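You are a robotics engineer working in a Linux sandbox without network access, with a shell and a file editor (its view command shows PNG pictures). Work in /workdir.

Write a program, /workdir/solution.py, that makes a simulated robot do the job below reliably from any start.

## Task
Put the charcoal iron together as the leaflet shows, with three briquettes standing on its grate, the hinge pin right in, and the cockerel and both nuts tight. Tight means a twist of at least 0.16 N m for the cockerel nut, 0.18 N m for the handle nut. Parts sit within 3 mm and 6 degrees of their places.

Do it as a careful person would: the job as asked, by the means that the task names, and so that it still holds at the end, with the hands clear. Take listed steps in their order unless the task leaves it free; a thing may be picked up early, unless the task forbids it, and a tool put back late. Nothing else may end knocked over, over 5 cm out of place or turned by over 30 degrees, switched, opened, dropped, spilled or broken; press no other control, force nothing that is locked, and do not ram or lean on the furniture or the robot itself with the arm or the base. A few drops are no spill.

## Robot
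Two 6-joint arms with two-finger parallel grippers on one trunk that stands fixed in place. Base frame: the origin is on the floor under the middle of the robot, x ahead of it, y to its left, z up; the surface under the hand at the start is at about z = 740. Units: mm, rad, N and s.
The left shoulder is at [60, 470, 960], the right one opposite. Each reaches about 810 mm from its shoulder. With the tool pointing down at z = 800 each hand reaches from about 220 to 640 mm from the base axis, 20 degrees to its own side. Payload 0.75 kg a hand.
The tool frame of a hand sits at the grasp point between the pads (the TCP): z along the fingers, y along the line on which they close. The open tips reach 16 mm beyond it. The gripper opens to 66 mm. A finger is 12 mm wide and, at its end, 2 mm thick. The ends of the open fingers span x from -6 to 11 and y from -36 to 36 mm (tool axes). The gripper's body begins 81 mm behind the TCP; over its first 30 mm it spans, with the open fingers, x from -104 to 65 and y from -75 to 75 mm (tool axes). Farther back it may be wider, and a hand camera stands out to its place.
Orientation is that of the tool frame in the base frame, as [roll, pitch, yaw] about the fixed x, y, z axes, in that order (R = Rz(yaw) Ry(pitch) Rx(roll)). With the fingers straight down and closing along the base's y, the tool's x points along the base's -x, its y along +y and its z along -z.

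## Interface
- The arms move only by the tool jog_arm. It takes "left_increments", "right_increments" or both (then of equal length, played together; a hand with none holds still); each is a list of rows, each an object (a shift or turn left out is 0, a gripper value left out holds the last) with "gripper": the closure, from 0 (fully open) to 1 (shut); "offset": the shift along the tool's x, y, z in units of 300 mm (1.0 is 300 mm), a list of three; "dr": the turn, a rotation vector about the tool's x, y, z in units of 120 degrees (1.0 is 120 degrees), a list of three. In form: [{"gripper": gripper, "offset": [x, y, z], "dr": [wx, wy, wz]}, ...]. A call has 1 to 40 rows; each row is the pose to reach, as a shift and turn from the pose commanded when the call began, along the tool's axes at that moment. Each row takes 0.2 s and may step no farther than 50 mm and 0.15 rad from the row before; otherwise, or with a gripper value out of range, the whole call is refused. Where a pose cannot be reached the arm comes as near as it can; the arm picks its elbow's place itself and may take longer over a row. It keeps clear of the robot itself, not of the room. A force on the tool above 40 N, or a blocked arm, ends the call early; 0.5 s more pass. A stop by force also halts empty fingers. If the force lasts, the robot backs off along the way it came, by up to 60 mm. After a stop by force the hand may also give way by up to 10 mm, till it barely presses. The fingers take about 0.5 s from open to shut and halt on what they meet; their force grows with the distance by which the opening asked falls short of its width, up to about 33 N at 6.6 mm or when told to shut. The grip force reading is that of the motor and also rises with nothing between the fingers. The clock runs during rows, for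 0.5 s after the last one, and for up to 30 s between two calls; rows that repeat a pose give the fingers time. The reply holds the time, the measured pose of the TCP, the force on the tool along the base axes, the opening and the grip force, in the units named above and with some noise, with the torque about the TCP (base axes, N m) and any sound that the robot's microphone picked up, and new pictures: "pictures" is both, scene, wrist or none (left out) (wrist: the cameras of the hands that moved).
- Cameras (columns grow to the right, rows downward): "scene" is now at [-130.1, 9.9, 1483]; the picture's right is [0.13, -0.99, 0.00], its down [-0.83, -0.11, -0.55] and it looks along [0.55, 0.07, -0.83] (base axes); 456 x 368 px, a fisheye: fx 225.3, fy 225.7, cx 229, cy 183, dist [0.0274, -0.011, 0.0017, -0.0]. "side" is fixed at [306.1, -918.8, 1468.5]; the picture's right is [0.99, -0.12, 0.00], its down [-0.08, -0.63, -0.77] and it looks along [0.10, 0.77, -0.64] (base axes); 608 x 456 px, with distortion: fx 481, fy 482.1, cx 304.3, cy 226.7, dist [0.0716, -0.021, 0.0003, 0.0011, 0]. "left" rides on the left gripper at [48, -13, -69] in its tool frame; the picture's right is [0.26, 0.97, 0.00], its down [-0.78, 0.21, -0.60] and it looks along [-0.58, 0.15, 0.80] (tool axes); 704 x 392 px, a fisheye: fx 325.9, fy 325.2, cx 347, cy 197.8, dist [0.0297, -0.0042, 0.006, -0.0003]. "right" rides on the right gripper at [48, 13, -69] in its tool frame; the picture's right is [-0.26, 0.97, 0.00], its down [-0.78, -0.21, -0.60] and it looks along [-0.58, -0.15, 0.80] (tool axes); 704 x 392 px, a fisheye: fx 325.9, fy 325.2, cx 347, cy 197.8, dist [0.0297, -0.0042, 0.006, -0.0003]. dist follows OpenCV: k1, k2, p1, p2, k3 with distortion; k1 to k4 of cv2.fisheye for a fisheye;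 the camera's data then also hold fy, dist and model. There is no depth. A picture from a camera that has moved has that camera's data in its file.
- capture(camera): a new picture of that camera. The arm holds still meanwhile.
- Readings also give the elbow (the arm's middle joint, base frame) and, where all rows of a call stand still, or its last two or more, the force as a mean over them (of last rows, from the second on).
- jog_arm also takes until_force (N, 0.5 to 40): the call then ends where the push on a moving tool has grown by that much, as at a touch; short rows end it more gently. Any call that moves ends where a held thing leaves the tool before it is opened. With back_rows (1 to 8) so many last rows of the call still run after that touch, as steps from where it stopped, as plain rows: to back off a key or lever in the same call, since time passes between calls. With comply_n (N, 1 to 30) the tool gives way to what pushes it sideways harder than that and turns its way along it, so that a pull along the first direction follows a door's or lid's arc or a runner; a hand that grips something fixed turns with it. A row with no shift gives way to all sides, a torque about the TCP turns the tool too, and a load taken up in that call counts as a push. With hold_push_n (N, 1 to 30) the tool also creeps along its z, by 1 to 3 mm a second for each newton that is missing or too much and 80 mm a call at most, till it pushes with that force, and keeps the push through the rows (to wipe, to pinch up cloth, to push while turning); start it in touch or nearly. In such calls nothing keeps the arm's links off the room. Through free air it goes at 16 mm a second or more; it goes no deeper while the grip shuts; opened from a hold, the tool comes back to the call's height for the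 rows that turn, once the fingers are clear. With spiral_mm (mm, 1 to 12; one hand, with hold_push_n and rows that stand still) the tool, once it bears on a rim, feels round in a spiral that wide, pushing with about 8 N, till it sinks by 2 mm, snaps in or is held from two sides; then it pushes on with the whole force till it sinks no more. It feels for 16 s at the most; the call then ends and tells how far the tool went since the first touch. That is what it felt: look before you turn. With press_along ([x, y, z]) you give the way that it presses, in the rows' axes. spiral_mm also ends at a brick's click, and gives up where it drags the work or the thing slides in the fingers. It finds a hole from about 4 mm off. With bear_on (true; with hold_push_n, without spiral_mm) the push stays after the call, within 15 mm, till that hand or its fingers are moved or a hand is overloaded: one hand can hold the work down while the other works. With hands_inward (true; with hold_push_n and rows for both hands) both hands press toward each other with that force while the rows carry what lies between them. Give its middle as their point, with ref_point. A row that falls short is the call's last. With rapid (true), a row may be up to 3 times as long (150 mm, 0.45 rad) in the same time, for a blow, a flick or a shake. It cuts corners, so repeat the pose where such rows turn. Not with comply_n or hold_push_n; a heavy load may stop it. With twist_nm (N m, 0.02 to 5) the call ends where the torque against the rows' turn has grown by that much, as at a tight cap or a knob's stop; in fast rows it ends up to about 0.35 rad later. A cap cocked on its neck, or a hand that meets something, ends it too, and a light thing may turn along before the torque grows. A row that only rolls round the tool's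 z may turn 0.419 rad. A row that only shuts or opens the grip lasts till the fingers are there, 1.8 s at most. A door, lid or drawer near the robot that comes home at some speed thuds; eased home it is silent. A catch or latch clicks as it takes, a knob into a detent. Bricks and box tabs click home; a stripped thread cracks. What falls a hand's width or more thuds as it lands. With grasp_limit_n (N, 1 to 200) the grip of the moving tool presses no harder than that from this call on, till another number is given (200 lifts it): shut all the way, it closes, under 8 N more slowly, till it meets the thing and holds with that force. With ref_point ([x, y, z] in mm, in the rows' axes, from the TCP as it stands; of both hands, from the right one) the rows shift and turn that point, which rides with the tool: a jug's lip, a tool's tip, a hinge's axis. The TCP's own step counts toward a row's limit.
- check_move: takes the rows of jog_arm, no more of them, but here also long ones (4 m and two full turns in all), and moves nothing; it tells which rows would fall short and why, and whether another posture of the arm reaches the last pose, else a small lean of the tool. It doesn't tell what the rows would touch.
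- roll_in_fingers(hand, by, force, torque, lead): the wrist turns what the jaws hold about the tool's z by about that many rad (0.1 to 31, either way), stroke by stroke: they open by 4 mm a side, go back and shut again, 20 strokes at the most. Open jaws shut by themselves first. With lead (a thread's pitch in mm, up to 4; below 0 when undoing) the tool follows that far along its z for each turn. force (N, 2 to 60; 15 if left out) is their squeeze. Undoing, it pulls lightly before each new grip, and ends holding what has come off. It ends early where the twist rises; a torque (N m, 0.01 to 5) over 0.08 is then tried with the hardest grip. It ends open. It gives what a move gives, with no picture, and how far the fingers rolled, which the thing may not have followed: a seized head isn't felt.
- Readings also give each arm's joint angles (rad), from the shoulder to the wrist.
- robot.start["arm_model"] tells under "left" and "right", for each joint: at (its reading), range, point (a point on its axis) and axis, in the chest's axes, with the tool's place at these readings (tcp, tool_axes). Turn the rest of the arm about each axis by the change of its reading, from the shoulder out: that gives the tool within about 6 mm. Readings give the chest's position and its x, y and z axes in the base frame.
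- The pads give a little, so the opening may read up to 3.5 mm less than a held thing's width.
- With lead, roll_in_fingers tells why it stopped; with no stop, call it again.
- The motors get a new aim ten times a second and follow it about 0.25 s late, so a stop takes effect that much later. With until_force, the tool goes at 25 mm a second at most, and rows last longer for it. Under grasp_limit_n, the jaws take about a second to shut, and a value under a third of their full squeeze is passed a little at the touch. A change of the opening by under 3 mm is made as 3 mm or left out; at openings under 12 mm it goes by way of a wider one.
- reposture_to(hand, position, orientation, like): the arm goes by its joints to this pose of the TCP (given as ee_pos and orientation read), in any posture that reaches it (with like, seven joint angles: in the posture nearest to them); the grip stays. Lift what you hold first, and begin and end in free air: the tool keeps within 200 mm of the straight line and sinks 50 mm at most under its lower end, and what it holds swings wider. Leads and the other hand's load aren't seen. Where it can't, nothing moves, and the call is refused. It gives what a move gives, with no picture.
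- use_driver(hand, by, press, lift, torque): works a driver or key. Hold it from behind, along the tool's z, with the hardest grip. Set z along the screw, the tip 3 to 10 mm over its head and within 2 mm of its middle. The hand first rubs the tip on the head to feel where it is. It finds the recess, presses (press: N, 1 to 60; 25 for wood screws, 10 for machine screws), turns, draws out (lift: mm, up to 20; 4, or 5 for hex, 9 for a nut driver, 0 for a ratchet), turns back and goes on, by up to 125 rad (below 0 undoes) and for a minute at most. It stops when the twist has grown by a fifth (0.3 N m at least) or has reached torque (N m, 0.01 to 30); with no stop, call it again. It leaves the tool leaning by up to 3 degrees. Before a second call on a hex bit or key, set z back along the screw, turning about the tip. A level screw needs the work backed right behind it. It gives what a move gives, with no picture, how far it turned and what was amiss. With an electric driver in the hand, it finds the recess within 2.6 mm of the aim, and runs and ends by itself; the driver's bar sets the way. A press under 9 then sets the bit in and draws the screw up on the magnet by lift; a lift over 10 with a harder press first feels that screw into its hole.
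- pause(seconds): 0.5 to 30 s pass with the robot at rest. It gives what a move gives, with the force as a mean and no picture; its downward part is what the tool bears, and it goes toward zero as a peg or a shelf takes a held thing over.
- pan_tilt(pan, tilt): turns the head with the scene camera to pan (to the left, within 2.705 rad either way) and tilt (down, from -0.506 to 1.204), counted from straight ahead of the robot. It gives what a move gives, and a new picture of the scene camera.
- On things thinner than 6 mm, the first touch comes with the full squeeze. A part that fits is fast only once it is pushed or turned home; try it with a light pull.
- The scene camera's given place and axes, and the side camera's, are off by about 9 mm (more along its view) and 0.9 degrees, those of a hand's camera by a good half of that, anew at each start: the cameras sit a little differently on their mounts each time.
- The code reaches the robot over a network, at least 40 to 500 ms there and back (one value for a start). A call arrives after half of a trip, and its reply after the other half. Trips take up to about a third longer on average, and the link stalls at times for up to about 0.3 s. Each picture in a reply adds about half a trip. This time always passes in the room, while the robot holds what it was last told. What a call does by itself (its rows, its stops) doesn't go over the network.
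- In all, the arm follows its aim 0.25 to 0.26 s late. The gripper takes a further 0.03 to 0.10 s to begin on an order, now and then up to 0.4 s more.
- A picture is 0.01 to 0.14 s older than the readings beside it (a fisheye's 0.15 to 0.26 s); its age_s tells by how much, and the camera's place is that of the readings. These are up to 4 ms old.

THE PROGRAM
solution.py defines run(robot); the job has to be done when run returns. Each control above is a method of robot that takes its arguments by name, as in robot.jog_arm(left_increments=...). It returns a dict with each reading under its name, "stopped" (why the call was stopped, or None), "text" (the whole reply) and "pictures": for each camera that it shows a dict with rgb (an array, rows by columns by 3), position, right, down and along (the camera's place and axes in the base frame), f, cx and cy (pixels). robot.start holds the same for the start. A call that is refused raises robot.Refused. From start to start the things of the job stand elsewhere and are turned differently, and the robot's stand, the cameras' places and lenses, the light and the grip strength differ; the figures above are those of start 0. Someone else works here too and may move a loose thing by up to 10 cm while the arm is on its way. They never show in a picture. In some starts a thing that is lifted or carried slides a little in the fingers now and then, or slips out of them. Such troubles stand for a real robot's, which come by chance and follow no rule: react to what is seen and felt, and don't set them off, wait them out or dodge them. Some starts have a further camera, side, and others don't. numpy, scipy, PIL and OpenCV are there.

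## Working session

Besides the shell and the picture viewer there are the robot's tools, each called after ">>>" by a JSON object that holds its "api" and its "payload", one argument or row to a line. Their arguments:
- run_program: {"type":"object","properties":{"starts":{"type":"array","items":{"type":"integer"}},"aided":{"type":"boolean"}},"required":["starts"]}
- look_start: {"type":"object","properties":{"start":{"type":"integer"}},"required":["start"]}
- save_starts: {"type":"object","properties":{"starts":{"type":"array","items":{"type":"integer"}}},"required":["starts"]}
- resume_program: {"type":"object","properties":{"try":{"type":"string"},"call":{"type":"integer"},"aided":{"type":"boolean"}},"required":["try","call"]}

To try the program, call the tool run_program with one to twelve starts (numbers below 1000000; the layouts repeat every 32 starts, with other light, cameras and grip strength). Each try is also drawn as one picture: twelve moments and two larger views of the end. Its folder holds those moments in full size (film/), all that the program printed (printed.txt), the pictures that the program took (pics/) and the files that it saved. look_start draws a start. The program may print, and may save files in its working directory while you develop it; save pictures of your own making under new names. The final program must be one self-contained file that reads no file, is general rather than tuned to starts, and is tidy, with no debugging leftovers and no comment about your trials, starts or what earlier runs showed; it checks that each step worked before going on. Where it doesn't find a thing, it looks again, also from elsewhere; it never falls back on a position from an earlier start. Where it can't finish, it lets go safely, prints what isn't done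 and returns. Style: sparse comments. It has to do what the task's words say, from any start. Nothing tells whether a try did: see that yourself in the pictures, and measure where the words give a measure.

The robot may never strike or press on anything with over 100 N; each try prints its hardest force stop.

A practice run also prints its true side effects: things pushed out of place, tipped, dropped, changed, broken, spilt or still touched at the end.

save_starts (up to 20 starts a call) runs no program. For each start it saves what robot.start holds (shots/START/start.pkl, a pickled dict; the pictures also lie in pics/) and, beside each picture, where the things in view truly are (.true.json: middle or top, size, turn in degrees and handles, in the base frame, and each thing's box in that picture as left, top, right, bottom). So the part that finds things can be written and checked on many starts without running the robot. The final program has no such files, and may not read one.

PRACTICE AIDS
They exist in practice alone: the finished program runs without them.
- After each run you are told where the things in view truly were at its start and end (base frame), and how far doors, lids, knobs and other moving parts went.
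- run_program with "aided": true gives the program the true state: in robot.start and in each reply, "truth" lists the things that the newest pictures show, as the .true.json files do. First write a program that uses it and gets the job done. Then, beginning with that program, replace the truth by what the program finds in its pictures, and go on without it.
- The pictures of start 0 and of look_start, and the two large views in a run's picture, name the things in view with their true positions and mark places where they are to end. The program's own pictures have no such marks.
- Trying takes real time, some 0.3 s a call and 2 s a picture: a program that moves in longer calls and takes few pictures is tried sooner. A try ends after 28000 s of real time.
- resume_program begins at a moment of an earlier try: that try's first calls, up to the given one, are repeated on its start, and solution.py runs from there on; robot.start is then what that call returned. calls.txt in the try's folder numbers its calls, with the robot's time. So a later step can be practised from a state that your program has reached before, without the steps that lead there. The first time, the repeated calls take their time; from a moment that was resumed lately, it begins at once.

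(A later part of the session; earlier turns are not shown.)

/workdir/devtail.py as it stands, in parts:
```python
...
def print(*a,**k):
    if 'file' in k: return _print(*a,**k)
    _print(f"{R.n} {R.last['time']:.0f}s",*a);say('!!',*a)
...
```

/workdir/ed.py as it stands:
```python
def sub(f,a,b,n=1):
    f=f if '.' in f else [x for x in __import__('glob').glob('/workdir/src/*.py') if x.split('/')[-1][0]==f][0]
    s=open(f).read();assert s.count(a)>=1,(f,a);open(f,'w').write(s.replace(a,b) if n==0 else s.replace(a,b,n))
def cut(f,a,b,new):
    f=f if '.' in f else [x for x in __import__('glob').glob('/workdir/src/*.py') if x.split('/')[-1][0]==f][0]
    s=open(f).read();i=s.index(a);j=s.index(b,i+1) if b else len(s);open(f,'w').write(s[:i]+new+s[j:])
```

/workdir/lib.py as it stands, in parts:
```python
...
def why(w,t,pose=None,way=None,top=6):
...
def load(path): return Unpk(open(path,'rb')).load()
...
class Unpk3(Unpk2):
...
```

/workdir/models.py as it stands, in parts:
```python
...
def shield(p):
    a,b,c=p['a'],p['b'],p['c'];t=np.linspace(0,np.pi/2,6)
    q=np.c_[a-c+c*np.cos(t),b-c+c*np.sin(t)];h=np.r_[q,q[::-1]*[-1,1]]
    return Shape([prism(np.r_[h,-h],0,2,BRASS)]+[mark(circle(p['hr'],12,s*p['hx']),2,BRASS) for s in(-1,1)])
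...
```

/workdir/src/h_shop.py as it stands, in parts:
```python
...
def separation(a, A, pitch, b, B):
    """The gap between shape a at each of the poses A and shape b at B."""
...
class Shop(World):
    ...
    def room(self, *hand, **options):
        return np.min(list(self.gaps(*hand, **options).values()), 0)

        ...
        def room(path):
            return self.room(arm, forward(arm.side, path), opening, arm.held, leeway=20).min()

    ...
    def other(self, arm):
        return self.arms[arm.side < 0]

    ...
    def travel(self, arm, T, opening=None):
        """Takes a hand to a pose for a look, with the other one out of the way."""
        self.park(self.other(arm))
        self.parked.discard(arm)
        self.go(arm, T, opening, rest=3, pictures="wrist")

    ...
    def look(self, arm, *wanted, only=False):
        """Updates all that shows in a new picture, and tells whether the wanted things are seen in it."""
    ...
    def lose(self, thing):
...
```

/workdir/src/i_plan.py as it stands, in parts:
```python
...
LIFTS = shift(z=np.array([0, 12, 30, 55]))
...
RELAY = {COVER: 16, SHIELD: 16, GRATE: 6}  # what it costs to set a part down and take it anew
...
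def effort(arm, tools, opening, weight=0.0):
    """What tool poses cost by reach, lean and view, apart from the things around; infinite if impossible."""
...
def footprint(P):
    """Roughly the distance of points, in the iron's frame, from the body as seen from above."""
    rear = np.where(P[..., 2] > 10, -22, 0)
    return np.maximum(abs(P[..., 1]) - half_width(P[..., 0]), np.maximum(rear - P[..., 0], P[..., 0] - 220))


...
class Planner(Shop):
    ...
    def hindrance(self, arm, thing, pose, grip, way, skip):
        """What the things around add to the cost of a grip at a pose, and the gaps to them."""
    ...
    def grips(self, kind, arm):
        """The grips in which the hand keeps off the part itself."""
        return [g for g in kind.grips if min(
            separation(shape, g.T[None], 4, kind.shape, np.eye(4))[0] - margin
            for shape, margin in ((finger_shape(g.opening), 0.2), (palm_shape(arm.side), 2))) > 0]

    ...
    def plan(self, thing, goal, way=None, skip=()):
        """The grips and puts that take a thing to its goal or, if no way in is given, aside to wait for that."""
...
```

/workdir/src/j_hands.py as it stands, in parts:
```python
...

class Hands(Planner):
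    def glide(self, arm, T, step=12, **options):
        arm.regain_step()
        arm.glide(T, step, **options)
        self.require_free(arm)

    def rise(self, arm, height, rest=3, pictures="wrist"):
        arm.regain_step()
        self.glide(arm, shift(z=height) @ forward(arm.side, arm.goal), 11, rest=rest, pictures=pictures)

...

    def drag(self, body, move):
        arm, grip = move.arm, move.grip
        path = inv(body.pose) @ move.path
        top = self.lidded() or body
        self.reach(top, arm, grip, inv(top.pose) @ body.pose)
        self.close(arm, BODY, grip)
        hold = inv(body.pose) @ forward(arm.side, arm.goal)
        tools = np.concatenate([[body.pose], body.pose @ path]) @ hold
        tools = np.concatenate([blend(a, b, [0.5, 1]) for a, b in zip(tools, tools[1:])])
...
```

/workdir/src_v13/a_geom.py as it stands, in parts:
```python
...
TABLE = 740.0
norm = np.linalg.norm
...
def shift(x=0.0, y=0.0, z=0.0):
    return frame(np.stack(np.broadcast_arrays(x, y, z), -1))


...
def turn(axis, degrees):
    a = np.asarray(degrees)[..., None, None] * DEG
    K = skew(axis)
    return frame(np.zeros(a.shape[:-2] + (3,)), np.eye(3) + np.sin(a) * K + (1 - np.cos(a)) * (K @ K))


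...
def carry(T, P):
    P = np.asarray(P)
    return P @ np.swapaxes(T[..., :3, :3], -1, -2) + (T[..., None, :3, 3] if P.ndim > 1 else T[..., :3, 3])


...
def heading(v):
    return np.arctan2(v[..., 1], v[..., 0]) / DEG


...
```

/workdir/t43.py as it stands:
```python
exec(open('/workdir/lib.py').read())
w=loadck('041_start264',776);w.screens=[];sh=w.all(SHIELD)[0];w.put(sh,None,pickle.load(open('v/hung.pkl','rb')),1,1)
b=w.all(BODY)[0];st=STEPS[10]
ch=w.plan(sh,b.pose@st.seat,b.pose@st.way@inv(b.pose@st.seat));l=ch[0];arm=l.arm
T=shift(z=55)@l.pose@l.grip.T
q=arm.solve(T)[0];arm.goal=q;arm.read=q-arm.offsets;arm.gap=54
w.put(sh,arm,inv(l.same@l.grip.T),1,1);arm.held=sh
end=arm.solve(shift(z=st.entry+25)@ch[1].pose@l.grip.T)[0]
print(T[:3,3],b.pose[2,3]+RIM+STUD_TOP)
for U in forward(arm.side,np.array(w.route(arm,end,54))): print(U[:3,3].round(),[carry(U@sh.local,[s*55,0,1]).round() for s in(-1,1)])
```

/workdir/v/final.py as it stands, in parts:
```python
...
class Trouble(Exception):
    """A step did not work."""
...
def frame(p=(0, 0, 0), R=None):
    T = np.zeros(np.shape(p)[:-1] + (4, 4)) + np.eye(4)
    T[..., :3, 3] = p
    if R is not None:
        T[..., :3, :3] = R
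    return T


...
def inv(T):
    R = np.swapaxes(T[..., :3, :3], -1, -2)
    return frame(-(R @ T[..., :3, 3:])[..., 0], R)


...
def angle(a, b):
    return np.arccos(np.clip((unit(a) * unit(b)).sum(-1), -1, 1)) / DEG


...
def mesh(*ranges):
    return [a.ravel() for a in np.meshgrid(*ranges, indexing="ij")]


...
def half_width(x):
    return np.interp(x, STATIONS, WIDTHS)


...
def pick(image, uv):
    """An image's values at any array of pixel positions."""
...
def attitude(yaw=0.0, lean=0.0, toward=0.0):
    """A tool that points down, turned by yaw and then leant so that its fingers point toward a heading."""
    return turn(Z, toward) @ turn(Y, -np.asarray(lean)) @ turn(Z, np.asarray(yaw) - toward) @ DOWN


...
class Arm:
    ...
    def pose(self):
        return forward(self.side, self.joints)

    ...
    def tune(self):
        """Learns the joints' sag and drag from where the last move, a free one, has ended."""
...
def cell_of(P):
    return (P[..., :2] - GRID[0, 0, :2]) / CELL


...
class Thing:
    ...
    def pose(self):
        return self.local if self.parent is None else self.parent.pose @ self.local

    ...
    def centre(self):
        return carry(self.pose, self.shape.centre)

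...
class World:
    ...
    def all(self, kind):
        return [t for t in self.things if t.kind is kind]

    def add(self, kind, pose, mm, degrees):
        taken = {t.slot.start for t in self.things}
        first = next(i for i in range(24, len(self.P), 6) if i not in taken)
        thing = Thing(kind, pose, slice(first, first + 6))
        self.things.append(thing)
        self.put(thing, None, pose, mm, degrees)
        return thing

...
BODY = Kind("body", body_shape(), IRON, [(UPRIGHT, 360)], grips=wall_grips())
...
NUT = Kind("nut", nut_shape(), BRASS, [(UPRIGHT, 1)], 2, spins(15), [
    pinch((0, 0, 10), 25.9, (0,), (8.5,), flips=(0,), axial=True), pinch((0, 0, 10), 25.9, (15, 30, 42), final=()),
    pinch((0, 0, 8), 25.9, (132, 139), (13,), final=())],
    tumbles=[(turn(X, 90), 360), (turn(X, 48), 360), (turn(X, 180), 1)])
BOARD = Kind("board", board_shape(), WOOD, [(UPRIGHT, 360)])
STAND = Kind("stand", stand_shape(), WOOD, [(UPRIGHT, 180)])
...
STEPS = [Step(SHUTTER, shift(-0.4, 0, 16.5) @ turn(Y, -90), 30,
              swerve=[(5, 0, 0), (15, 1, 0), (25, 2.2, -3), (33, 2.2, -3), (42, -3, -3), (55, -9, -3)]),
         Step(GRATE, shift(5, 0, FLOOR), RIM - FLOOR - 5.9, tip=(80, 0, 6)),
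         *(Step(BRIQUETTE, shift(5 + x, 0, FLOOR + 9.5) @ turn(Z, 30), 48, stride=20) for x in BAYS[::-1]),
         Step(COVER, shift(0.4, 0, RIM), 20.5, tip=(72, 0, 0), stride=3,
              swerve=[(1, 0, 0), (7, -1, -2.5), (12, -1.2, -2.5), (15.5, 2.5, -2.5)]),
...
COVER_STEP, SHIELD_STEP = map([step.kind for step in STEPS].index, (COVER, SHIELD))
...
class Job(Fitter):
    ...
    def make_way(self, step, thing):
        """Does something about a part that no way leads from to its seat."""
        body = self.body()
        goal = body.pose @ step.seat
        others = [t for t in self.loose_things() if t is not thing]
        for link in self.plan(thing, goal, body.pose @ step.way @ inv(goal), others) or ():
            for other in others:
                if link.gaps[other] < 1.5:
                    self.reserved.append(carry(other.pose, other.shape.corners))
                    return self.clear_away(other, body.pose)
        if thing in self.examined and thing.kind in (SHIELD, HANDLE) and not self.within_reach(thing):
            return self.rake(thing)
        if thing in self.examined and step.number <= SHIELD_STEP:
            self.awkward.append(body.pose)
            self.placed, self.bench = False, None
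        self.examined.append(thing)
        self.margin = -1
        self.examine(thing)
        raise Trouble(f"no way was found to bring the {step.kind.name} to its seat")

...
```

```bash
cd /workdir; sed -n 60,241p src/e_arm.py; for n in 1591 1772 1844 1872 1931 1959; do sed -n ${n}p v/final.py; done
```

```text
def attitude(yaw=0.0, lean=0.0, toward=0.0):
    """A tool that points down, turned by yaw and then leant so that its fingers point toward a heading."""
    return turn(Z, toward) @ turn(Y, -np.asarray(lean)) @ turn(Z, np.asarray(yaw) - toward) @ DOWN


def eased(n):
    t = np.arange(1, n + 1) / n
    return t - 0.4 * np.sin(2 * np.pi * t) / (2 * np.pi)


class Arm:
    """One arm. Its joints truly stand at the readings plus the offsets, which the filter finds."""

    def __init__(self, robot, name, slot):
        self.robot, self.name, self.side = robot, name, 1 if name == "right" else -1
        self.slot, self.mount_slot = slice(slot, slot + 6), slice(slot + 6, slot + 12)
        self.low = LOW if name == "right" else STOOPED
        self.offsets, self.sense, self.drag = np.zeros(6), np.zeros(6), DRAG.copy()
        self.doubt = np.diag(np.r_[np.zeros(6), 0.3 * DRAG] ** 2)
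        self.held, self.width, self.opening, self.halted = None, 0.0, OPEN, False
        self.unlearn()
        self.take(robot.start)
        self.lose_step()
        self.read_at_picture = self.read
        self.mount = inv(self.reading) @ camera_pose(robot.start["pictures"][name])

    def take(self, reply):
        def value(key):
            return np.array(reply[f"{self.name}_{key}"])

        self.reply = reply
        self.reading = frame(value("ee_pos"), Rotation.from_euler("xyz", value("orientation")).as_matrix())
        self.read = inverse(self.side, self.reading)[0]
        self.gap, self.force = float(value("finger_gap")), value("wrist_force")
        return reply

    @property
    def joints(self):
        return self.read + self.offsets

    @property
    def pose(self):
        return forward(self.side, self.joints)

    @property
    def elbow(self):
        return np.array(self.reply[self.name + "_elbow"])

    @property
    def weight(self):
        return self.held.kind.weight if self.held else 0.0

    @property
    def emptied(self):
        """Whether the fingers have lost what they held."""
        return bool(self.held) and self.gap < min(self.width - 3, 3)

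    @property
    def wrist(self):
        """The roll that the tool was last sent to, in degrees."""
        return self.side * self.goal[5] / DEG

    @property
    def goal(self):
        """The joints that the arm was last sent to."""
        return self.target + self.offsets

    def jacobian(self, q):
        return untwist(inv(forward(self.side, q)) @ forward(self.side, q + 1e-5 * np.eye(6))).T / 1e-5

    def solve(self, T, weight=0.0):
        q, slack = inverse(self.side, T, weight)
        return q, np.minimum(slack, np.minimum(q - self.offsets - self.low, HIGH - q + self.offsets).min(-1))

    def lags(self, q):
        """How far the soft joints come to rest from their aims: by weight and, either way, by friction."""
        reach = norm((carry(forward(self.side, q), -110 * Z) - shoulder(self.side))[..., :2], axis=-1)
        elbow = UPPER_ARM * np.sin(q[..., 1] + CRANK)
        own = np.stack([reach + 0.8 * elbow, reach - elbow], -1) @ np.eye(6)[1:3] * DEG / 600
        load = np.stack([reach, reach - elbow], -1) @ np.eye(6)[1:3] * self.weight * DEG / 400
        return self.sag + own + load, self.drag + abs(own + 0.3 * load) * [0, 0.5, 0.25, 0, 0, 0]

    def play(self, path, opening=None, rest=0, pictures="none", **options):
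        """Runs through a path of joints, aiming past them by their lag, and lets the arm rest for some rows."""
        aims, place, targets = [self.aim], self.read, np.asarray(path) - self.offsets
        self.sense = np.zeros(6)
        for self.target, sag, drag in zip(targets, *self.lags(targets)):
            moving = abs(self.target - place) > 0.04 * DEG
            self.sense = np.where(moving, np.sign(self.target - place), self.sense)
            place = np.where(moving, self.target, place)
            aim = np.where(self.sense != 0, self.target - sag + self.sense * drag, aims[-1])
            aim = np.clip(aim, LOW - 0.05 * np.eye(6)[4], HIGH)
            move = untwist(inv(forward(self.side, aims[-1])) @ forward(self.side, aim))
            aims += list(np.linspace(aims[-1], aim, int(max(norm(move[:3]) / 46, norm(move[3:]) / 0.112)) + 2)[1:])
        while len(aims) > 1:
            T, self.aim, aims = forward(self.side, aims[:23]), aims[:23][-1], aims[22:]
            last = len(aims) < 2
            self.send(inv(T[0]) @ T[1:], opening, rest * last, pictures=pictures if last else "none", **options)
            if self.halted:
                break

    def send(self, moves, opening=None, rest=0, **options):
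        rows = [{"offset": (s[:3] / 300).tolist(), "dr": (s[3:] / (120 * DEG)).tolist()} for s in untwist(moves)]
        rows += rows[-1:] * rest
        if opening is not None:
            self.opening = opening
            rows = [dict(row, gripper=1 - opening / OPEN) for row in rows]
        self.jog(rows, **options)

    def jog(self, rows, **options):
        reply = self.take(self.robot.jog_arm(**{self.name + "_increments": rows}, **options))
        self.halted = bool(reply["stopped"]) or "out of reach" in reply["text"]
        if self.halted:
            self.lose_step()

    def lose_step(self):
        """A call that ends early leaves the commanded pose known only roughly."""
        self.target, self.aim, self.in_step = self.read, self.read - self.lags(self.read)[0], False

    def regain_step(self):
        if self.in_step:
            return
        self.aim = np.clip(self.read - self.lags(self.read)[0], LOW + 0.02, HIGH - 0.02)
        T = forward(self.side, self.aim)
        self.take(self.robot.reposture_to(
            hand=self.name, position=T[:3, 3].tolist(), like=np.insert(self.aim, 2, 0).tolist(),
            orientation=Rotation.from_matrix(T[:3, :3]).as_euler("xyz").tolist()))
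        self.target, self.in_step = self.read, True

    def unlearn(self):
        """The sag changes with the posture and the load."""
        self.sag = np.zeros(6)
        self.doubt[:6] = self.doubt[:, :6] = 0
        self.doubt[:6, :6] = np.diag((np.array([0.1, 0.3, 0.35, 0.2, 0.3, 0.2]) * DEG) ** 2)

    def between(self, a, b, step, straight=False):
        """Joints on the way from a to b, near enough to one another to be rows."""
        T = forward(self.side, a + np.outer(np.linspace(0, 1, 11), b - a))
        moves = untwist(inv(T[:-1]) @ T[1:])
        t = eased(int(14 * max(norm(moves[:, :3], axis=1).max() / step, norm(moves[:, 3:], axis=1).max() / 0.105)) + 1)
        if straight and abs(b - a).max() < 1:
            return inverse(self.side, blend(T[0], T[-1], t))[0]
        return a + np.outer(t, b - a)

    def glide(self, T, step=12, opening=None, rest=2, **options):
        """Moves the tool in a straight line."""
        start = forward(self.side, self.goal)
        move = untwist(inv(start) @ T)
        n = int(max(norm(move[:3]) / step, norm(move[3:]) / 0.08)) + 1
        self.play(self.solve(blend(start, T, np.arange(1, n + 1) / n))[0], opening, rest, **options)

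    def roll(self, degrees, pace=23, rest=2, **options):
        """Turns the last joint alone, by so many degrees a row."""
        n = int(abs(degrees) / pace) + 1
        change = self.side * degrees * DEG * np.eye(6)[5]
        self.aim, self.target = self.aim + change, self.target + change
        self.send(turn(Z, degrees * np.arange(1, n + 1) / n), rest=rest, **options)

    def miss(self, point=PAD):
        """How far a point of the tool is from where it was sent, in the robot's axes."""
        return (forward(self.side, self.goal) @ point - self.pose @ point)[:3, 3]

    def tune(self):
        """Learns the joints' sag and drag from where the last move, a free one, has ended."""
        moved = self.sense != 0
        J = self.jacobian(self.joints)
        back = np.linalg.inv(J)
        noise = back @ spread(0.3, 0.08) @ back.T + np.eye(6) * (0.04 * DEG) ** 2
        H = np.c_[np.eye(6), -np.diag(self.sense)][moved]
        self.doubt[:6, :6] += 0.3 * noise + np.diag((np.array([0, 0.03, 0.03, 0, 0, 0]) * DEG) ** 2)
        gain = np.linalg.solve(H @ self.doubt @ H.T + noise[moved][:, moved], H @ self.doubt).T
        change = gain @ (self.read - self.target)[moved]
        self.sag, self.drag = self.sag + change[:6], np.maximum(self.drag + change[6:], 0)
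        self.doubt -= gain @ H @ self.doubt
        self.sense = np.zeros(6)

    def grip(self, opening, **options):
        """Moves the fingers alone."""
        self.opening = opening
        self.jog([{"gripper": 1 - opening / OPEN}], **options)
                    self.add(STAND, shift(*shield.centre[:2], TABLE) @ turn(Z, heading(shield.pose[:, 0])), (2, 2, 0.3), (0.2, 0.2, 2))
            fees.append(1.5 + (rank > 0) + 8 / room[room > 12] + norm(carry(poses[-1], thing.shape.centre) - thing.centre, axis=1) / 500)
                extra, checked[p, s, h] = self.hindrance(holds[h][0], thing, poses[p, s], holds[h][1], way if p == 1 else LIFTS, skip)
                pick_up = np.mean([np.minimum(effort(arm, (t.pose @ kind.same)[:, None] @ grips, 30, kind.weight).min(0), 1 + RELAY.get(kind, 3))
                found += [SimpleNamespace(arm=arm, grip=grips[which[i, n]], path=paths[i, :n + 1], cost=cost[i, n], crowd=crowd[i, n])
                if all(norm((reached[i][3] - other[3])[:2] @ [[0, 200], [0, 0], [0, 0], [1, 1]], axis=0).max() > 50 for other in beam):
```

```bash
cd /workdir; python3 - <<'E'
from ed import *
sub('h','''                    self.add(STAND, shift(*shield.centre[:2], TABLE) @ turn(Z, heading(shield.pose[:, 0])), (2, 2, 0.3), (0.2, 0.2, 2))
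''','''                    under = shift(*shield.centre[:2], TABLE) @ turn(Z, heading(shield.pose[:, 0]))
                    self.add(STAND, under, (2, 2, 0.3), (0.2, 0.2, 2))
''')
sub('i','''            fees.append(1.5 + (rank > 0) + 8 / room[room > 12] + norm(carry(poses[-1], thing.shape.centre) - thing.centre, axis=1) / 500)
''','''            distance = norm(carry(poses[-1], thing.shape.centre) - thing.centre, axis=1)
            fees.append(1.5 + (rank > 0) + 8 / room[room > 12] + distance / 500)
''')
sub('i','''                extra, checked[p, s, h] = self.hindrance(holds[h][0], thing, poses[p, s], holds[h][1], way if p == 1 else LIFTS, skip)
''','''                arm, grip = holds[h]
                extra, checked[p, s, h] = self.hindrance(arm, thing, poses[p, s], grip, way if p == 1 else LIFTS, skip)
''')
sub('i','''                pick_up = np.mean([np.minimum(effort(arm, (t.pose @ kind.same)[:, None] @ grips, 30, kind.weight).min(0), 1 + RELAY.get(kind, 3))
                                   for t in things] or np.zeros((1, len(grips))), 0)
''','''                direct = [effort(arm, (t.pose @ kind.same)[:, None] @ grips, 30, kind.weight).min(0) for t in things]
                pick_up = np.minimum(direct or np.zeros((1, len(grips))), 1 + RELAY.get(kind, 3)).mean(0)
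''')
sub('i','''                found += [SimpleNamespace(arm=arm, grip=grips[which[i, n]], path=paths[i, :n + 1], cost=cost[i, n], crowd=crowd[i, n])
''','''                found += [SimpleNamespace(arm=arm, grip=grips[which[i, n]], path=paths[i, :n + 1],
                                          cost=cost[i, n], crowd=crowd[i, n])
''')
sub('i','''                if all(norm((reached[i][3] - other[3])[:2] @ [[0, 200], [0, 0], [0, 0], [1, 1]], axis=0).max() > 50 for other in beam):
''','''                if all(norm(carry(reached[i][3] - other[3], [0 * X, 200 * X]), axis=1).max() > 50 for other in beam):
''')
E
sed -i 's/arm.goal=q;arm.read=q-arm.offsets/arm.target=arm.read=q-arm.offsets/' t43.py; grep -n -A6 "^def carry" src/a_geom.py
export OMP_NUM_THREADS=1; python3 t43.py; (FUZZ=1 SLIP=0.03 python3 dry.py 27 1 > d0.txt 2>&1 &  FUZZ=1 SLIP=0.03 python3 dry.py 12 2 > d1.txt 2>&1; wait); tail -n 4 d0.txt d1.txt | cut -c1-300
```

```text
74:def carry(T, P):
75-    P = np.asarray(P)
76-    return P @ np.swapaxes(T[..., :3, :3], -1, -2) + (T[..., None, :3, 3] if P.ndim > 1 else T[..., :3, 3])
77-
78-
79-def adjoint(T):
80-    R = T[:3, :3]
[290.07 -84.8  877.61] 921.2403836629326
[290. -85. 891.] [array([303.,  -6., 913.]), array([ 289., -105.,  869.])]
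[290. -85. 914.] [array([303.,  -6., 936.]), array([ 289., -105.,  892.])]
[290. -85. 937.] [array([303.,  -6., 959.]), array([ 289., -105.,  915.])]
[290. -85. 950.] [array([303.,  -6., 972.]), array([ 289., -105.,  928.])]
[291. -84. 950.] [array([300.,  -4., 972.]), array([ 291., -105.,  929.])]
[291. -83. 950.] [array([297.,  -2., 971.]), array([ 293., -104.,  929.])]
[292. -82. 951.] [array([294.,  -1., 970.]), array([ 295., -103.,  930.])]
[293. -80. 951.] [array([291.,   1., 969.]), array([ 297., -102.,  930.])]
[293. -79. 951.] [array([288.,   2., 968.]), array([ 298., -101.,  931.])]
[294. -78. 951.] [array([285.,   3., 967.]), array([ 300., -100.,  931.])]
[295. -77. 952.] [array([281.,   4., 966.]), array([302., -99., 932.])]
[295. -76. 952.] [array([278.,   5., 965.]), array([304., -97., 933.])]
[296. -74. 952.] [array([274.,   5., 964.]), array([307., -96., 934.])]
[297. -73. 952.] [array([271.,   5., 962.]), array([309., -94., 934.])]
[298. -72. 953.] [array([267.,   5., 961.]), array([311., -92., 935.])]
[298. -70. 953.] [array([263.,   5., 959.]), array([313., -90., 936.])]
[299. -69. 953.] [array([260.,   4., 957.]), array([316., -88., 937.])]
[300. -67. 953.] [array([256.,   3., 956.]), array([318., -86., 938.])]
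[301. -66. 954.] [array([252.,   2., 954.]), array([320., -84., 939.])]
[302. -64. 954.] [array([249.,  -0., 952.]), array([323., -81., 940.])]
[303. -63. 954.] [array([245.,  -3., 950.]), array([325., -78., 941.])]
[304. -61. 955.] [array([242.,  -6., 948.]), array([327., -75., 942.])]
[305. -59. 955.] [array([239.,  -9., 946.]), array([330., -72., 943.])]
[306. -58. 955.] [array([236., -13., 944.]), array([332., -68., 944.])]
[307. -56. 956.] [array([234., -18., 942.]), array([334., -64., 945.])]
[308. -54. 956.] [array([232., -23., 940.]), array([336., -60., 946.])]
[309. -52. 956.] [array([231., -28., 938.]), array([337., -56., 947.])]
[310. -51. 956.] [array([231., -34., 936.]), array([339., -52., 948.])]
[311. -49. 957.] [array([231., -41., 935.]), array([340., -48., 949.])]
[312. -47. 957.] [array([232., -47., 933.]), array([341., -44., 949.])]
[313. -45. 957.] [array([234., -53., 932.]), array([342., -39., 950.])]
[314. -44. 957.] [array([236., -60., 932.]), array([342., -35., 951.])]
[315. -42. 958.] [array([240., -66., 931.]), array([342., -31., 951.])]
[316. -40. 958.] [array([244., -73., 931.]), array([342., -26., 951.])]
[317. -39. 958.] [array([249., -79., 931.]), array([341., -22., 952.])]
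[318. -37. 958.] [array([255., -84., 931.]), array([340., -19., 952.])]
[319. -36. 958.] [array([261., -89., 931.]), array([339., -15., 952.])]
[319. -34. 959.] [array([268., -94., 932.]), array([338., -12., 952.])]
[320. -33. 959.] [array([275., -98., 932.]), array([337.,  -9., 952.])]
[321. -32. 959.] [array([ 282., -101.,  933.]), array([335.,  -6., 952.])]
[322. -30. 959.] [array([ 290., -104.,  934.]), array([333.,  -4., 951.])]
[322. -29. 959.] [array([ 298., -105.,  935.]), array([331.,  -2., 951.])]
[323. -28. 959.] [array([ 306., -107.,  936.]), array([330.,  -0., 951.])]
[323. -27. 959.] [array([ 314., -107.,  937.]), array([328.,   1., 951.])]
[324. -26. 959.] [array([ 322., -107.,  939.]), array([326.,   2., 950.])]
[325. -25. 959.] [array([ 329., -106.,  940.]), array([324.,   3., 950.])]
[325. -24. 959.] [array([ 336., -105.,  941.]), array([322.,   4., 950.])]
[325. -24. 959.] [array([ 343., -103.,  942.]), array([320.,   4., 949.])]
[326. -23. 959.] [array([ 350., -101.,  942.]), array([319.,   4., 949.])]
[326. -22. 959.] [array([356., -98., 943.]), array([317.,   4., 949.])]
[327. -22. 959.] [array([362., -96., 944.]), array([315.,   4., 949.])]
[327. -21. 959.] [array([367., -93., 945.]), array([314.,   4., 948.])]
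[327. -21. 959.] [array([372., -89., 945.]), array([313.,   3., 948.])]
[327. -20. 959.] [array([376., -86., 946.]), array([312.,   3., 948.])]
[328. -20. 959.] [array([380., -83., 946.]), array([310.,   2., 948.])]
[328. -19. 959.] [array([384., -79., 946.]), array([309.,   1., 948.])]
[328. -19. 959.] [array([387., -76., 947.]), array([309.,   1., 948.])]
[328. -19. 959.] [array([391., -72., 947.]), array([308.,  -0., 948.])]
[328. -18. 959.] [array([393., -69., 947.]), array([307.,  -1., 947.])]
[329. -18. 959.] [array([396., -66., 947.]), array([306.,  -2., 947.])]
[329. -18. 959.] [array([398., -62., 947.]), array([306.,  -3., 947.])]
[329. -17. 959.] [array([400., -59., 947.]), array([305.,  -4., 947.])]
[329. -17. 959.] [array([402., -55., 947.]), array([305.,  -4., 947.])]
[329. -17. 959.] [array([404., -52., 947.]), array([304.,  -5., 947.])]
[329. -17. 959.] [array([405., -48., 947.]), array([304.,  -6., 947.])]
[329. -17. 959.] [array([405., -48., 947.]), array([304.,  -6., 947.])]
==> d0.txt <==
27 FAIL at 15 sim1529 calls641 cpu106 {'put shutter': 1, 'put briquette': 2, 'put handle': 1, 'drag': 3, 'put short sleeve': 2, 'put long sleeve': 2, 'watch': 1, 'slip': 3, 'put cockerel': 3, 'put nut': 2} [('hin', 192, 47)]
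    shutt:r25 r25 | shutt:r25 r25 | briqu:l15 l15 | briqu:l15 l15 | handl:l0 l0 | handl:l0 l0 | D497,123,-3 | D379,130,83 | shutt:r35 r55 | shutt:r35 r55 | grate:l0 l0 | grate:l0 l0 | briqu:l0 l0 | briqu:l0 l0 | briqu:l15 l15 l0 l0 | briqu:l15 l15 l0 l0 | briqu:l0 l0 | briqu:l0 l0 | briqu:l0 l0 | br

==> d1.txt <==
12 OK sim1378 calls578 cpu83 {'put short sleeve': 1, 'drag': 3, 'put briquette': 3, 'put handle': 1, 'watch': 1, 'put cockerel': 2, 'put long sleeve': 1, 'put nut': 2} [('hin', 184, 46)]
```

```bash
cd /workdir; cut -c1-200 d0.txt | head -30; tail -n1 d0.txt | tail -c 900; cat dry.py
```

```text
27 FAIL at 15 sim1529 calls641 cpu106 {'put shutter': 1, 'put briquette': 2, 'put handle': 1, 'drag': 3, 'put short sleeve': 2, 'put long sleeve': 2, 'watch': 1, 'slip': 3, 'put cockerel': 3, 'put nut
    shutt:r25 r25 | shutt:r25 r25 | briqu:l15 l15 | briqu:l15 l15 | handl:l0 l0 | handl:l0 l0 | D497,123,-3 | D379,130,83 | shutt:r35 r55 | shutt:r35 r55 | grate:l0 l0 | grate:l0 l0 | briqu:l0 l0 | br
15 | shiel:r40 r40 | shiel:r40 r40 | long :r15 r15 | long :r15 r15 | long :r45 r45 l15 l15 | long :r45 r45 l15 l15 | long :l15 l15 | long :l15 l15 | handl:l0 l0 | handl:l0 l0 | nut:r0 r0 | nut:r0 r0 | nut:r30 r30 l30 l30 l0 l0 | nut:r30 r30 l30 l30 l0 l0 | nut:l30 l30 l0 l0 | nut:l30 l30 l0 l0 | nut:l0 l0 | !!SLIP nut [425. 179. 751.] [0.  0.7 0.7] | nut:NONE | !!no way was found to bring the nut to its seat | nut:NONE | !!no way was found to bring the nut to its seat | nut:NONE | !!no way was found to bring the nut to its seat | nut:NONE | !!no way was found to bring the nut to its seat | nut:NONE | !!no way was found to bring the nut to its seat | nut:NONE | !!no way was found to bring the nut to its seat | nut:NONE | !!no way was found to bring the nut to its seat | nut:NONE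 | !!no way was found to bring the nut to its seat | nut:NONE | !!no way was found to bring the nut to its seat
# dry run of the planning with perfect sensing: python3 dry.py layouts [seed]
exec(open('/workdir/lib.py').read())
rng=np.random.default_rng(int(sys.argv[2]) if len(sys.argv)>2 else 0)
def elbow(side,T):
    a=inverse(side,T)[0]/DEG;return carry(frame(shoulder(side))@turn(Z,side*a[0])@turn(Y,a[1]),[59.55,0,300])
class Fake:
    class Refused(Exception): pass
    def __init__(s,start): s.start=start;s.T={h:rpose(start,h) for h in('left','right')};s.gap={'left':66,'right':66};s.t=0;s.n=0;s.pics=0
    def reply(s):
        r=dict(stopped=None,text='',pictures={},time=s.t);s.n+=1
        for h,T in s.T.items(): r.update({h+'_ee_pos':T[:3,3],h+'_orientation':Rotation.from_matrix(T[:3,:3]).as_euler('xyz'),h+'_finger_gap':s.gap[h],h+'_wrist_force':[0,0,0],h+'_elbow':elbow(1 if h=='right' else -1,T),h+'_ft_torque':[0,0,0]})
        return r
    def jog_arm(s,pictures='none',**k):
        h='left' if 'left_increments' in k else 'right';rows=k[h+'_increments'];assert len(rows)<=40
        M=twist(np.array([np.r_[np.array(r.get('offset',[0,0,0]))*300,np.array(r.get('dr',[0,0,0]))*120*DEG] for r in rows]))
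        d=untwist(inv(np.concatenate([[np.eye(4)],M[:-1]]))@M)
        roll=abs(d[:,:5]).max()<1e-6
        if norm(d[:,:3],axis=1).max()>50 or norm(d[:,3:],axis=1).max()>(.419 if roll else .15): raise s.Refused('row too long')
        T=s.T[h]@M;sl=inverse(1 if h=='right' else -1,T)[1]
        if sl.min()<-.03 and s.n>3: print('   LIMIT',h,sl.min().round(2),STEPS[len(w.fitted)].kind.name)
        s.T[h]=T[-1];s.t+=.2*len(rows)+.8;s.pics+=pictures!='none'
        if 'gripper' in rows[-1]: s.gap[h]=66*(1-rows[-1]['gripper'])
        return s.reply()
    def reposture_to(s,hand,position,orientation,like):
        s.T[hand]=frame(position,Rotation.from_euler('xyz',orientation).as_matrix());return s.reply()
Arm.lags=lambda s,q:(0*np.asarray(q),0*np.asarray(q))
Arm.tune=lambda s:None
class Quit(Exception): pass
SLIP=float(os.environ.get('SLIP',0))
class Dry(Job):
    def recover(s):
        super().recover();s.nt=getattr(s,'nt',0)+1
        if s.nt>2+CNT['slip']*3: raise Quit
    def first_survey(s): s.come_in()
    def take(s,t,link):
        super().take(t,link)
        if rng.random()<SLIP:
            k=t.kind;arm=link.arm;c=t.centre[:2];far=rng.random()*.7*(rng.random()<.5);c=c+far*(s.body().centre[:2]-c)+rng.normal(0,30,2)
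            rests=[r for r in k.rests+k.tumbles*(k is NUT)+k.tumbles[1:]*2*(k is HANDLE)+k.tumbles[:1]*9*(k is SHUTTER) if carry(r[0],k.shape.corners)[:,2].min()<1]
            if k is COCKEREL: rests=rests[1:]
            rest=rests[rng.integers(len(rests))][0]
            for i in range(300):
                T=shift(*(c+rng.normal(0,i*.7,2)),TABLE)@turn(Z,rng.uniform(0,360))@rest
                on=s.ground(k,carry(T,k.shape.centre)[:2])[0];T=shift(z=on-TABLE)@T
                if pick(s.inland,cell_of(carry(T,k.shape.centre)[None]))[0]>.05 and min(separation(k.shape,(shift(z=1)@T)[None],5,o.shape,o.pose)[0] for o in s.things if o is not t)>.5: break
            arm.held=None;t.parent=None;t.local=T;s.fallen.add(k);arm.grip(20);CNT['slip']+=1
            raise Trouble(f'SLIP {k.name} {t.centre.round()} {T[2,:3].round(1)}')
    def look(s,arm,*a,**k): s.last_view=copy.copy(VIEWS[arm.name]);s.last_view.seen=dict.fromkeys(s.things);return True
    def sight(s,fit,only=True): return 1
    def close(s,arm,kind,grip): arm.grip(0);arm.gap=arm.robot.gap[arm.name]=grip.width
    def bear(s,arm,aim,*a): s.glide(arm,aim,4);return 0
    def set_on_stud(s,fit): pass
    def start_thread(s,fit): s.glide(fit.arm,fit.aim(4));s.screw(fit,2*WIND)
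    def tighten(s,fit): s.attach(fit);fit.tight=True;fit.arm.grip(30);s.rise(fit.arm,40)
    def gauge(s,*a): return 0
    def match(s,*a,**k): pass
    def snap(s,arm):
        v=copy.copy(VIEWS[arm.name]);v.arm=arm;return v
    def spot(s,view,t):
        if t.parent in s.arms: CNT['watch']+=1;T=view.arm.pose;WL.append((t.kind.name[:3],round(s.visible(view,T,t)),round(s.room(view.arm,T[None],OPEN)[0])))
        return True
    def lose(s,t):
        assert t.parent is None;LOG.append('lost')
        if t.kind is SHUTTER: t.local=shift(*t.pose[:2,3],TABLE)@turn(Z,heading(t.pose[:,1])-90)

    def rake(s,t):
        a=s.arms[1];super().rake(t);LOG.append('RAKE');i=unit((shoulder(1)-t.centre)*[1,1,0]);d=wrap(2*(heading(i)-heading(t.pose[:,0])))/2
        t.local=frame(t.centre+20*i)@turn(Z,np.sign(d)*min(abs(d),35))@frame(-t.centre)@t.local
    def drag(s,body,move):
        super().drag(body,move);body.local=body.local@frame(FOOTING)@shift(*rng.normal(0,4,2))@turn(Z,rng.normal(0,3))@frame(-FOOTING)
        if s.lidded() is None: pass
def TRACE(w,what,*a):
    if what=='plan': LOG.append(f"{a[0].kind.name[:5]}:"+(' '.join(f"{l.arm.name[0]}{angle((l.pose@l.grip.T)[:3,2],-Z):.0f}" for l in a[1]) if a[1] else 'NONE'))
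    if what=='dragged': LOG.append('D%d,%d,%d'%(*carry(a[0].pose,FOOTING)[:2],heading(a[0].pose[:,0])));CNT['drag']+=1
    if what=='bear': pass
_sd=Hands.set_down
def sd(s,thing,link): CNT['put '+thing.kind.name]+=1;_sd(s,thing,link)
Hands.set_down=sd
def build(st):
    start=pickle.load(open(f'/workdir/shots/{st}/start.pkl','rb'));w=Dry(Fake(start));w.gone=WL;WL.clear()
    for a in w.arms: VIEWS[a.name]=w.open_view(a)
    K={v:k for k in KINDS for n,v in TN.items() if k.name==n};K.update({'parts board':BOARD,'shield rest':STAND})
    tr={}
    for f in glob.glob(f'/workdir/shots/{st}/pics/*.true.json'):
        j=json.load(open(f));j=j if isinstance(j,list) else j.get('things',j)
    for x in TR[st]:
        k=K.get(x['name'])
        if k is None: continue
        c=np.array(x['centre'])+[float(os.environ.get('HS',0))*(k is HANDLE),0,0];yaw=x['yaw'];lying=x['tilt']>45
        if k is PIN:
            R=turn(Z,yaw+90)@turn(Y,90);w.add(BOARD,shift(*c[:2],TABLE)@turn(Z,yaw+90)@shift(-41,70),0,0)
        elif k is SHUTTER: R=turn(Z,yaw+180)
        elif k is COCKEREL: R=turn(Z,yaw+177)@turn(X,rng.choice([-1,1])*x['tilt'])
        elif lying: R=turn(Z,yaw)@turn(X,90)
        else: R=turn(Z,yaw+30*(k is BRIQUETTE))
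        if k is SHIELD: w.add(STAND,shift(*c[:2],TABLE)@turn(Z,yaw),0,0)
        P=carry(R,k.shape.corners);mid=(P.min(0)+P.max(0))/2 if k is COCKEREL and lying else carry(R,k.shape.centre)
        T=frame(np.r_[c[:2]-mid[:2],(x['foot_top_z'][0] if k is not COCKEREL else 740+8*(c[2]>755 and lying) if lying else x['foot_top_z'][0])-P[:,2].min()])@R
        w.add(k,T,0,0)
    for k in [k for f in FAMILIES for k in f]:
        while len(w.all(k))<k.count:
            free=[t for t in w.all(BOARD)];pass
            t=w.add(k,shift(500,-400,TABLE),0,0);sp=w.spots(t)[0];t.local=sp[rng.choice(np.flatnonzero((sp[:,1,3]<-400)&(sp[:,0,3]>450)))]
    if os.environ.get('FUZZ'):
        d=rng.normal(0,3,2);z=rng.normal(0,.008)
        for t in w.things: t.local=shift(*(d+z*(t.centre[:2]-[400,0])))@t.local
        ts=[t for t in w.loose_things() if t.kind not in(PIN,COCKEREL)]
        for t in rng.choice(ts,2,replace=False):
            for i in range(50):
                T=shift(*rng.uniform(-70,70,2))@frame(t.centre)@turn(Z,rng.uniform(-25,25))@frame(-t.centre)@t.local;c=carry(T,t.shape.centre)
                if 290<c[0]<max(560,t.centre[0]) and abs(c[1])<520 and min(separation(t.shape,T[None],5,o.shape,o.pose)[0] for o in w.things if o is not t)>8: t.local=T;break
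    P=np.concatenate([carry(t.pose,t.shape.corners) for t in w.things]);front=min(P[:,0].min()-10,290);left=min(max(P[:,1].max()+15,545,w.all(COVER)[0].centre[1]+300),755);w.arms[0].low=LOW if left>630 else STOOPED;right=min(left-1285,P[:,1].min()-15)
    x,y,_=GRID.transpose(2,0,1);w.inland=np.uint8(np.clip(np.min([x-front,y-right,left-y],0),0,255));w.bounds=np.array([(0,right-20,TABLE),(900,left+20,2000)])
    far=max(carry(t.pose,t.shape.corners)[:,0].max() for t in w.things if abs(t.centre[1])<230)
    w.add(LEAFLET,shift(max(far+25,690),0,TABLE),0,0)
    return w
_p=print
def print(*a,**k):
    if a[0]=='Trying again:': LOG.append('!!'+str(a[1]))
    else: _p(*a,**k)
VIEWS={};WL=[];FRONT={};PINYAW=SHYAW=0
if __name__=='__main__':
  for st in map(int,sys.argv[1].split(',')):
    LOG=[];CNT=Counter();t0=time.time();w=build(st)
    r=w.arms[0].robot
    try: ok=w.work()
    except Quit: ok=False
    if not ok:
        w.setbacks=None
        for a in w.arms: a.robot=None
        w.pending=None;w.failures=Counter();dump(w,f'dw/{st}.pkl')
    print(st,'OK' if ok else f'FAIL at {len(w.fitted)}',f'sim{r.t:.0f} calls{r.n} cpu{time.time()-t0:.0f}',dict(CNT),w.gone or '',flush=True)
    if not ok or len(sys.argv)>3: print('   ',' | '.join(LOG))
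```

```bash
cd /workdir; cat > t44.py <<'E'
exec(open('/workdir/lib.py').read())
w=Unpk3(open('dw/27.pkl','rb')).load()
b=w.all(BODY)[0];t=[t for t in w.all(NUT) if t.parent is None][0]
print(carry(inv(b.pose),t.centre),footprint(carry(inv(b.pose),t.centre)),(inv(b.pose)@t.pose)[:3,2],b.pose[:2,3],heading(b.pose[:,0]))
why(w,t)
E
OMP_NUM_THREADS=1 python3 t44.py; grep -A12 "def nut_shape" src/c_parts.py
```

```text
[222.95 -31.32  10.67] 30.02497822669734 [0.3  0.68 0.67] [353.66 -34.6 ] 79.50729527666104
  nut [425. 179. 751.] 9 options
     l g3 w25.9 lean20 c0.7 einf cockerel-14.7 body-11.8
     l g5 w25.9 lean12 c0.3 einf cockerel-17.6 body-10.8
     l g5 w25.9 lean12 c0.3 einf body-18.0 cockerel-17.7
     l g4 w25.9 lean18 c1.2 einf cockerel-18.3 body-15.0
     l g4 w25.9 lean20 c0.6 einf body-18.5 cockerel-12.7
     l g6 w25.9 lean12 c0.9 einf cockerel-19.1 body-18.4
def nut_shape():
    return Shape([lathe([(7.7, 0), (7.7, 4)], BRASS), lathe([(8.5, 4), (12.95, 6.2), (12.95, 13.4), (11.95, 14.8)], BRASS),
                  mark(circle(3), 14.8, BRASS), mark(circle(3.6), 0, BRASS).moved(turn(X, 180))])


def board_shape():
    return Shape([box((-80, 80), (-125, 125), (0, 8), WOOD), box((15.5, 73.5), (10.2, 30.2), (8, 23.7), WOOD),
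                  box((65.8, 76.6), (-79, -61.2), (8, 16.1), WOOD),
                  *(lathe([(2.7, 8), (2.7, 17.3)], WOOD, 8, -55, y) for y in range(-100, 101, 50))])


def stand_shape():
    return Shape([box((-50, 50), (-35, 35), (0, 6), WOOD), *(box((s * 26, s * 34), (-35, 35), (6, 18), WOOD) for s in BOTH)])
```

```bash
cd /workdir; python3 - <<'E'
from ed import *
sub('j','''    def drag(self, body, move):''','''    def shoves(self, thing):
        """The hands, tool poses and directions with which a thing on the table can be pushed, most room first."""
        def room_after(way):
            T = frame(np.outer([6, 18, 30, 45], way) + Z) @ thing.pose
            gaps = np.min([separation(thing.shape, T, 7, t.shape, t.pose) for t in others], 0)
            inland = 255 * pick(self.inland, cell_of(carry(T, thing.shape.centre)))
            return gaps[-1] * (gaps.min() > 0 and inland.min() > 30)

        P = carry(thing.pose, thing.shape.corners)
        floor = P[:, 2].min()
        others = [t for t in self.things if t is not thing and (t.kind is not BOARD or floor < TABLE + 5)]
        yaw, lean, toward = mesh([0, 90, 180, 270], [0, 15, 30, 42], range(0, 360, 45))
        for way in sorted(turn(Z, np.arange(0, 360, 20))[:, :3, 0], key=room_after, reverse=True):
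            for arm in self.arms if room_after(way) > 8 and floor < TABLE + 12 else ():
                tip = np.r_[thing.centre[:2], floor + 5] + (((P - thing.centre) @ way).min() - 13) * way
                tools = frame(tip) @ attitude(heading(way) + yaw, lean, toward) @ shift(-3.4, 0, -16)
                path = frame(np.array([60 * Z, 25 * Z, 0 * Z, 25 * way, 50 * way, 50 * (way + Z)]))[:, None] @ tools
                room = np.min([self.room(arm, T, FORK, skip=[thing] * (i > 2)) for i, T in enumerate(path)], 0)
                cost = np.where(room > 1.5, effort(arm, path, FORK).max(0) + (yaw % 180 > 0), np.inf)
                if np.isfinite(cost.min()):
                    yield arm, tools[cost.argmin()], way

    def nudge(self, thing):
        """Pushes a thing that the fingers cannot get round out into the open."""
        for arm, tool, way in islice(self.shoves(thing), 1):
            before = thing.centre
            self.travel(arm, shift(z=60) @ tool, FORK)
            self.look(arm, thing)
            for move in (20 * Z, 0 * Z, 50 * way, 44 * way):
                arm.tune()
                self.glide(arm, frame(thing.centre - before + move) @ tool, 7)
            self.rise(arm, 50)
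            self.fallen.add(thing.kind)
            thing.local = frame(35 * way) @ thing.local
            return self.lose(thing)
        raise Trouble(f"the {thing.kind.name} cannot be got at")

    def drag(self, body, move):''')
sub('j','''            for move in (20 * Z, 0 * Z, 50 * way, 44 * way):
                arm.tune()
                self.glide(arm, frame(thing.centre - before + move) @ tool, 7)
''','''            tool = frame(thing.centre - before) @ tool
            for height in (20, 0):
                arm.tune()
                self.glide(arm, shift(z=height) @ tool, 8)
            for distance in (50, 44):
                self.glide(arm, frame(distance * way) @ tool, 6)
''')
sub('j','''class Hands(Planner):''','''FORK = 8  # the opening with which the fingers push a thing


class Hands(Planner):''')
sub('k','''        if thing in self.examined and step.number <= SHIELD_STEP:
''','''        if thing in self.examined and (step.number > SHIELD_STEP or len(self.awkward) > 1) and not self.plan(thing, goal):
            with suppress(Trouble):
                return self.nudge(thing)
        if thing in self.examined and step.number <= SHIELD_STEP:
''')
E
cat > t45.py <<'E'
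exec(open('/workdir/lib.py').read())
w=Unpk3(open('dw/27.pkl','rb')).load();w.screens=[]
b=w.all(BODY)[0];t=[t for t in w.all(NUT) if t.parent is None][0]
t0=time.time()
for arm,tool,way in islice(w.shoves(t),3):
    print(arm.name,(inv(b.pose)@tool)[:3,3],angle(tool[:3,2],-Z),b.pose[:3,:3].T@way,time.time()-t0)
rng=np.random.default_rng(0);st=STEPS[-1];w.margin=-1
for i in range(14):
    rest=(NUT.rests+NUT.tumbles)[rng.integers(4)][0];x=rng.uniform(0,210);s=rng.choice([-1,1])
    t.local=b.pose@shift(x,s*(half_width(x)+rng.uniform(14,30)))@turn(Z,rng.uniform(0,360))@rest
    seq=[]
    for k in range(4):
        ok=w.plan(t,b.pose@st.seat,b.pose@st.way@inv(b.pose@st.seat))
        seq.append('ok' if ok else 'no')
        if ok: break
        sh=next(w.shoves(t),None)
        if sh is None: seq.append('X');break
        t.local=frame(35*sh[2])@t.local;seq.append(round(float(footprint(carry(inv(b.pose),t.centre)))))
    print(round(x),s,rest[2,2].round(1),seq,round(time.time()-t0),flush=True)
    if time.time()-t0>70: break
E
OMP_NUM_THREADS=1 python3 t45.py
```

```text
left [238.14  -4.26  17.26] 30.00000000019847 [-0.17 -0.99  0.  ] 6.3442466259002686
left [198.67 -42.37  17.18] 30.00000000019847 [1.   0.01 0.  ] 10.652268886566162
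left [198.11 -48.94  18.56] 30.000000000198483 [0.94 0.35 0.  ] 19.469528675079346
57 1 -1.0 ['no', 'X'] 21
192 1 1.0 ['ok'] 24
196 1 0.7 ['no', 'X'] 55
7 1 0.0 ['no', 'X'] 56
114 1 1.0 ['ok'] 59
26 -1 0.0 ['no', 'X'] 90
```

```bash
cd /workdir; python3 - <<'E'
from ed import *
cut('j','''        for way in sorted(turn(Z, np.arange(0, 360, 20))''','''    def nudge(''','''        ways = sorted(turn(Z, np.arange(0, 360, 15))[:, :3, 0], key=room_after, reverse=True)
        for way, arm in product([way for way in ways if room_after(way) > 3 and floor < TABLE + 12], self.arms):
            tip = np.r_[thing.centre[:2], floor + 5] + (((P - thing.centre) @ way).min() - 11) * way
            tools = frame(tip) @ attitude(heading(way) + yaw, lean, toward) @ shift(-3.4, 0, -16)
            for move in (0 * Z, 50 * way, 25 * way, 25 * Z, 60 * Z, 50 * (way + Z)):
                tools = tools[np.isfinite(effort(arm, frame(move) @ tools, FORK))] if len(tools) else tools
                skip = [thing] * bool(move @ way)
                tools = tools[self.room(arm, frame(move) @ tools, FORK, skip=skip) > 1] if len(tools) else tools
            if len(tools):
                yield arm, tools[effort(arm, tools, FORK).argmin()], way

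''')
sub('j','mesh([0, 90, 180, 270], [0, 15, 30, 42], range(0, 360, 45))','mesh([0, 90, 180, 270], [15, 30, 45], range(0, 360, 30))')
E
sed -i 's/islice(w.shoves(t),3)/islice(w.shoves(t),1)/; s/>70/>50/' t45.py; OMP_NUM_THREADS=1 python3 t45.py
```

```text
left [229.45  -9.32  20.5 ] 30.00000000019847 [-0.08 -1.    0.  ] 1.0720758438110352
57 1 -1.0 ['no', 'X'] 2
192 1 1.0 ['ok'] 5
196 1 0.7 ['no', 51, 'no', 48, 'ok'] 10
7 1 0.0 ['no', 'X'] 11
114 1 1.0 ['ok'] 14
26 -1 0.0 ['no', 24, 'no', 34, 'no', 42, 'ok'] 26
81 1 0.0 ['no', 'X'] 27
137 1 0.0 ['ok'] 27
152 -1 -1.0 ['ok'] 28
187 -1 0.0 ['no', 55, 'no', 93, 'ok'] 33
68 1 0.7 ['no', 'X'] 34
187 -1 -1.0 ['ok'] 35
175 -1 1.0 ['ok'] 38
12 1 -1.0 ['no', 'X'] 39
```

```bash
cd /workdir; for f in runs/0{29,30,32,33,34,36,38,41}_*/trace.txt; do awk -v f=$(basename $(dirname $f)) '/left the tool|slipped out/{s=1;n=$1;next} s&&/lost|seated/{print f,n,prev1,"|",$3,$4,$5,$6,$7,$8;s=0;g=1} g&&/plan/{print "      ->",$4,$5,$6,$7,$8;g=0} /look|slide|approach|plan|bear/{prev1=$3" "$5}' $f; done | cut -c1-130 | paste - - | cut -c1-190
```

```text
030_start148 172 look briquette:0.79/0.79[-0.2 | lost briquette[584. 257. 809.]  	      -> briquette[584. 257. 762.] l0@[584. 257.]
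030_start148 397 look cockerel:0.48/1.00[ | lost cockerel[ 371. -509. 778.] 	      -> cockerel[ 371. -510. 750.] r40@[
030_start148 588 plan sleeve[ | lost short sleeve[ 340. -147. 881.]	      -> short sleeve[ 345. -125. 748.]
030_start148 698 plan 652. | lost shield[539. -79. 957.]  	      -> shield[ 550. -125. 744.] NONE
032_start180 270 slide gap17.7 | lost lid[395. 139. 886.]  	032_start190 94 look shutter:0.71/0.75[ | lost shutter[520. -87. 799.]  
      -> shutter[516. -91. 746.] r35@[516. -91.]	033_start192 599 plan sleeve[ | lost short sleeve[ 285. -290. 889.]
      -> short sleeve[ 298. -359. 748.]	034_start197 452 look short | lost short sleeve[ 257. -263. 805.]
      -> short sleeve[ 250. -241. 748.]	034_start200 895 plan -41. | lost nut[409. -39. 947.]  
036_start205 76 look lid:0.77/0.31[0.4 | lost lid[382. 339. 840.]  	      -> lid[379. 341. 791.] l0@[379. 341.]
038_start214 141 plan 489. | lost shutter[396. -88. 882.]  	      -> shutter[511. -83. 746.] r20@[511. -83.]
041_start217 542 look short | lost short sleeve[ 348. -169. 796.]	      -> short sleeve[ 350. -166. 750.]
041_start235 593 plan sleeve[491. | lost long sleeve[483. 8. 881.] 	      -> long sleeve[503. 13. 748.] r45@[503.
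041_start235 639 plan sleeve[492. | lost long sleeve[487. 60. 932.] 	      -> long sleeve[523. 96. 748.] r45@[523.
041_start235 674 look long | lost long sleeve[490. 92. 811.] 	      -> long sleeve[492. 93. 759.] l0@[492.
041_start235 687 plan sleeve[490. | lost long sleeve[418. 85. 898.] 	      -> long sleeve[ 430. -252. 757.]
041_start264 775 look shield:- | seated shield[355. -27. 842.] [0. 0.	041_start278 52 look short | lost short sleeve[ 440. -153. 804.]
      -> short sleeve[ 423. -135. 748.]	041_start278 142 plan 684. | lost shutter[ 630. -406. 800.] 
      -> shutter[ 635. -374. 746.] r35@[	041_start278 569 look short | lost short sleeve[ 490. -240. 806.]
      -> short sleeve[ 492. -256. 748.]	
```

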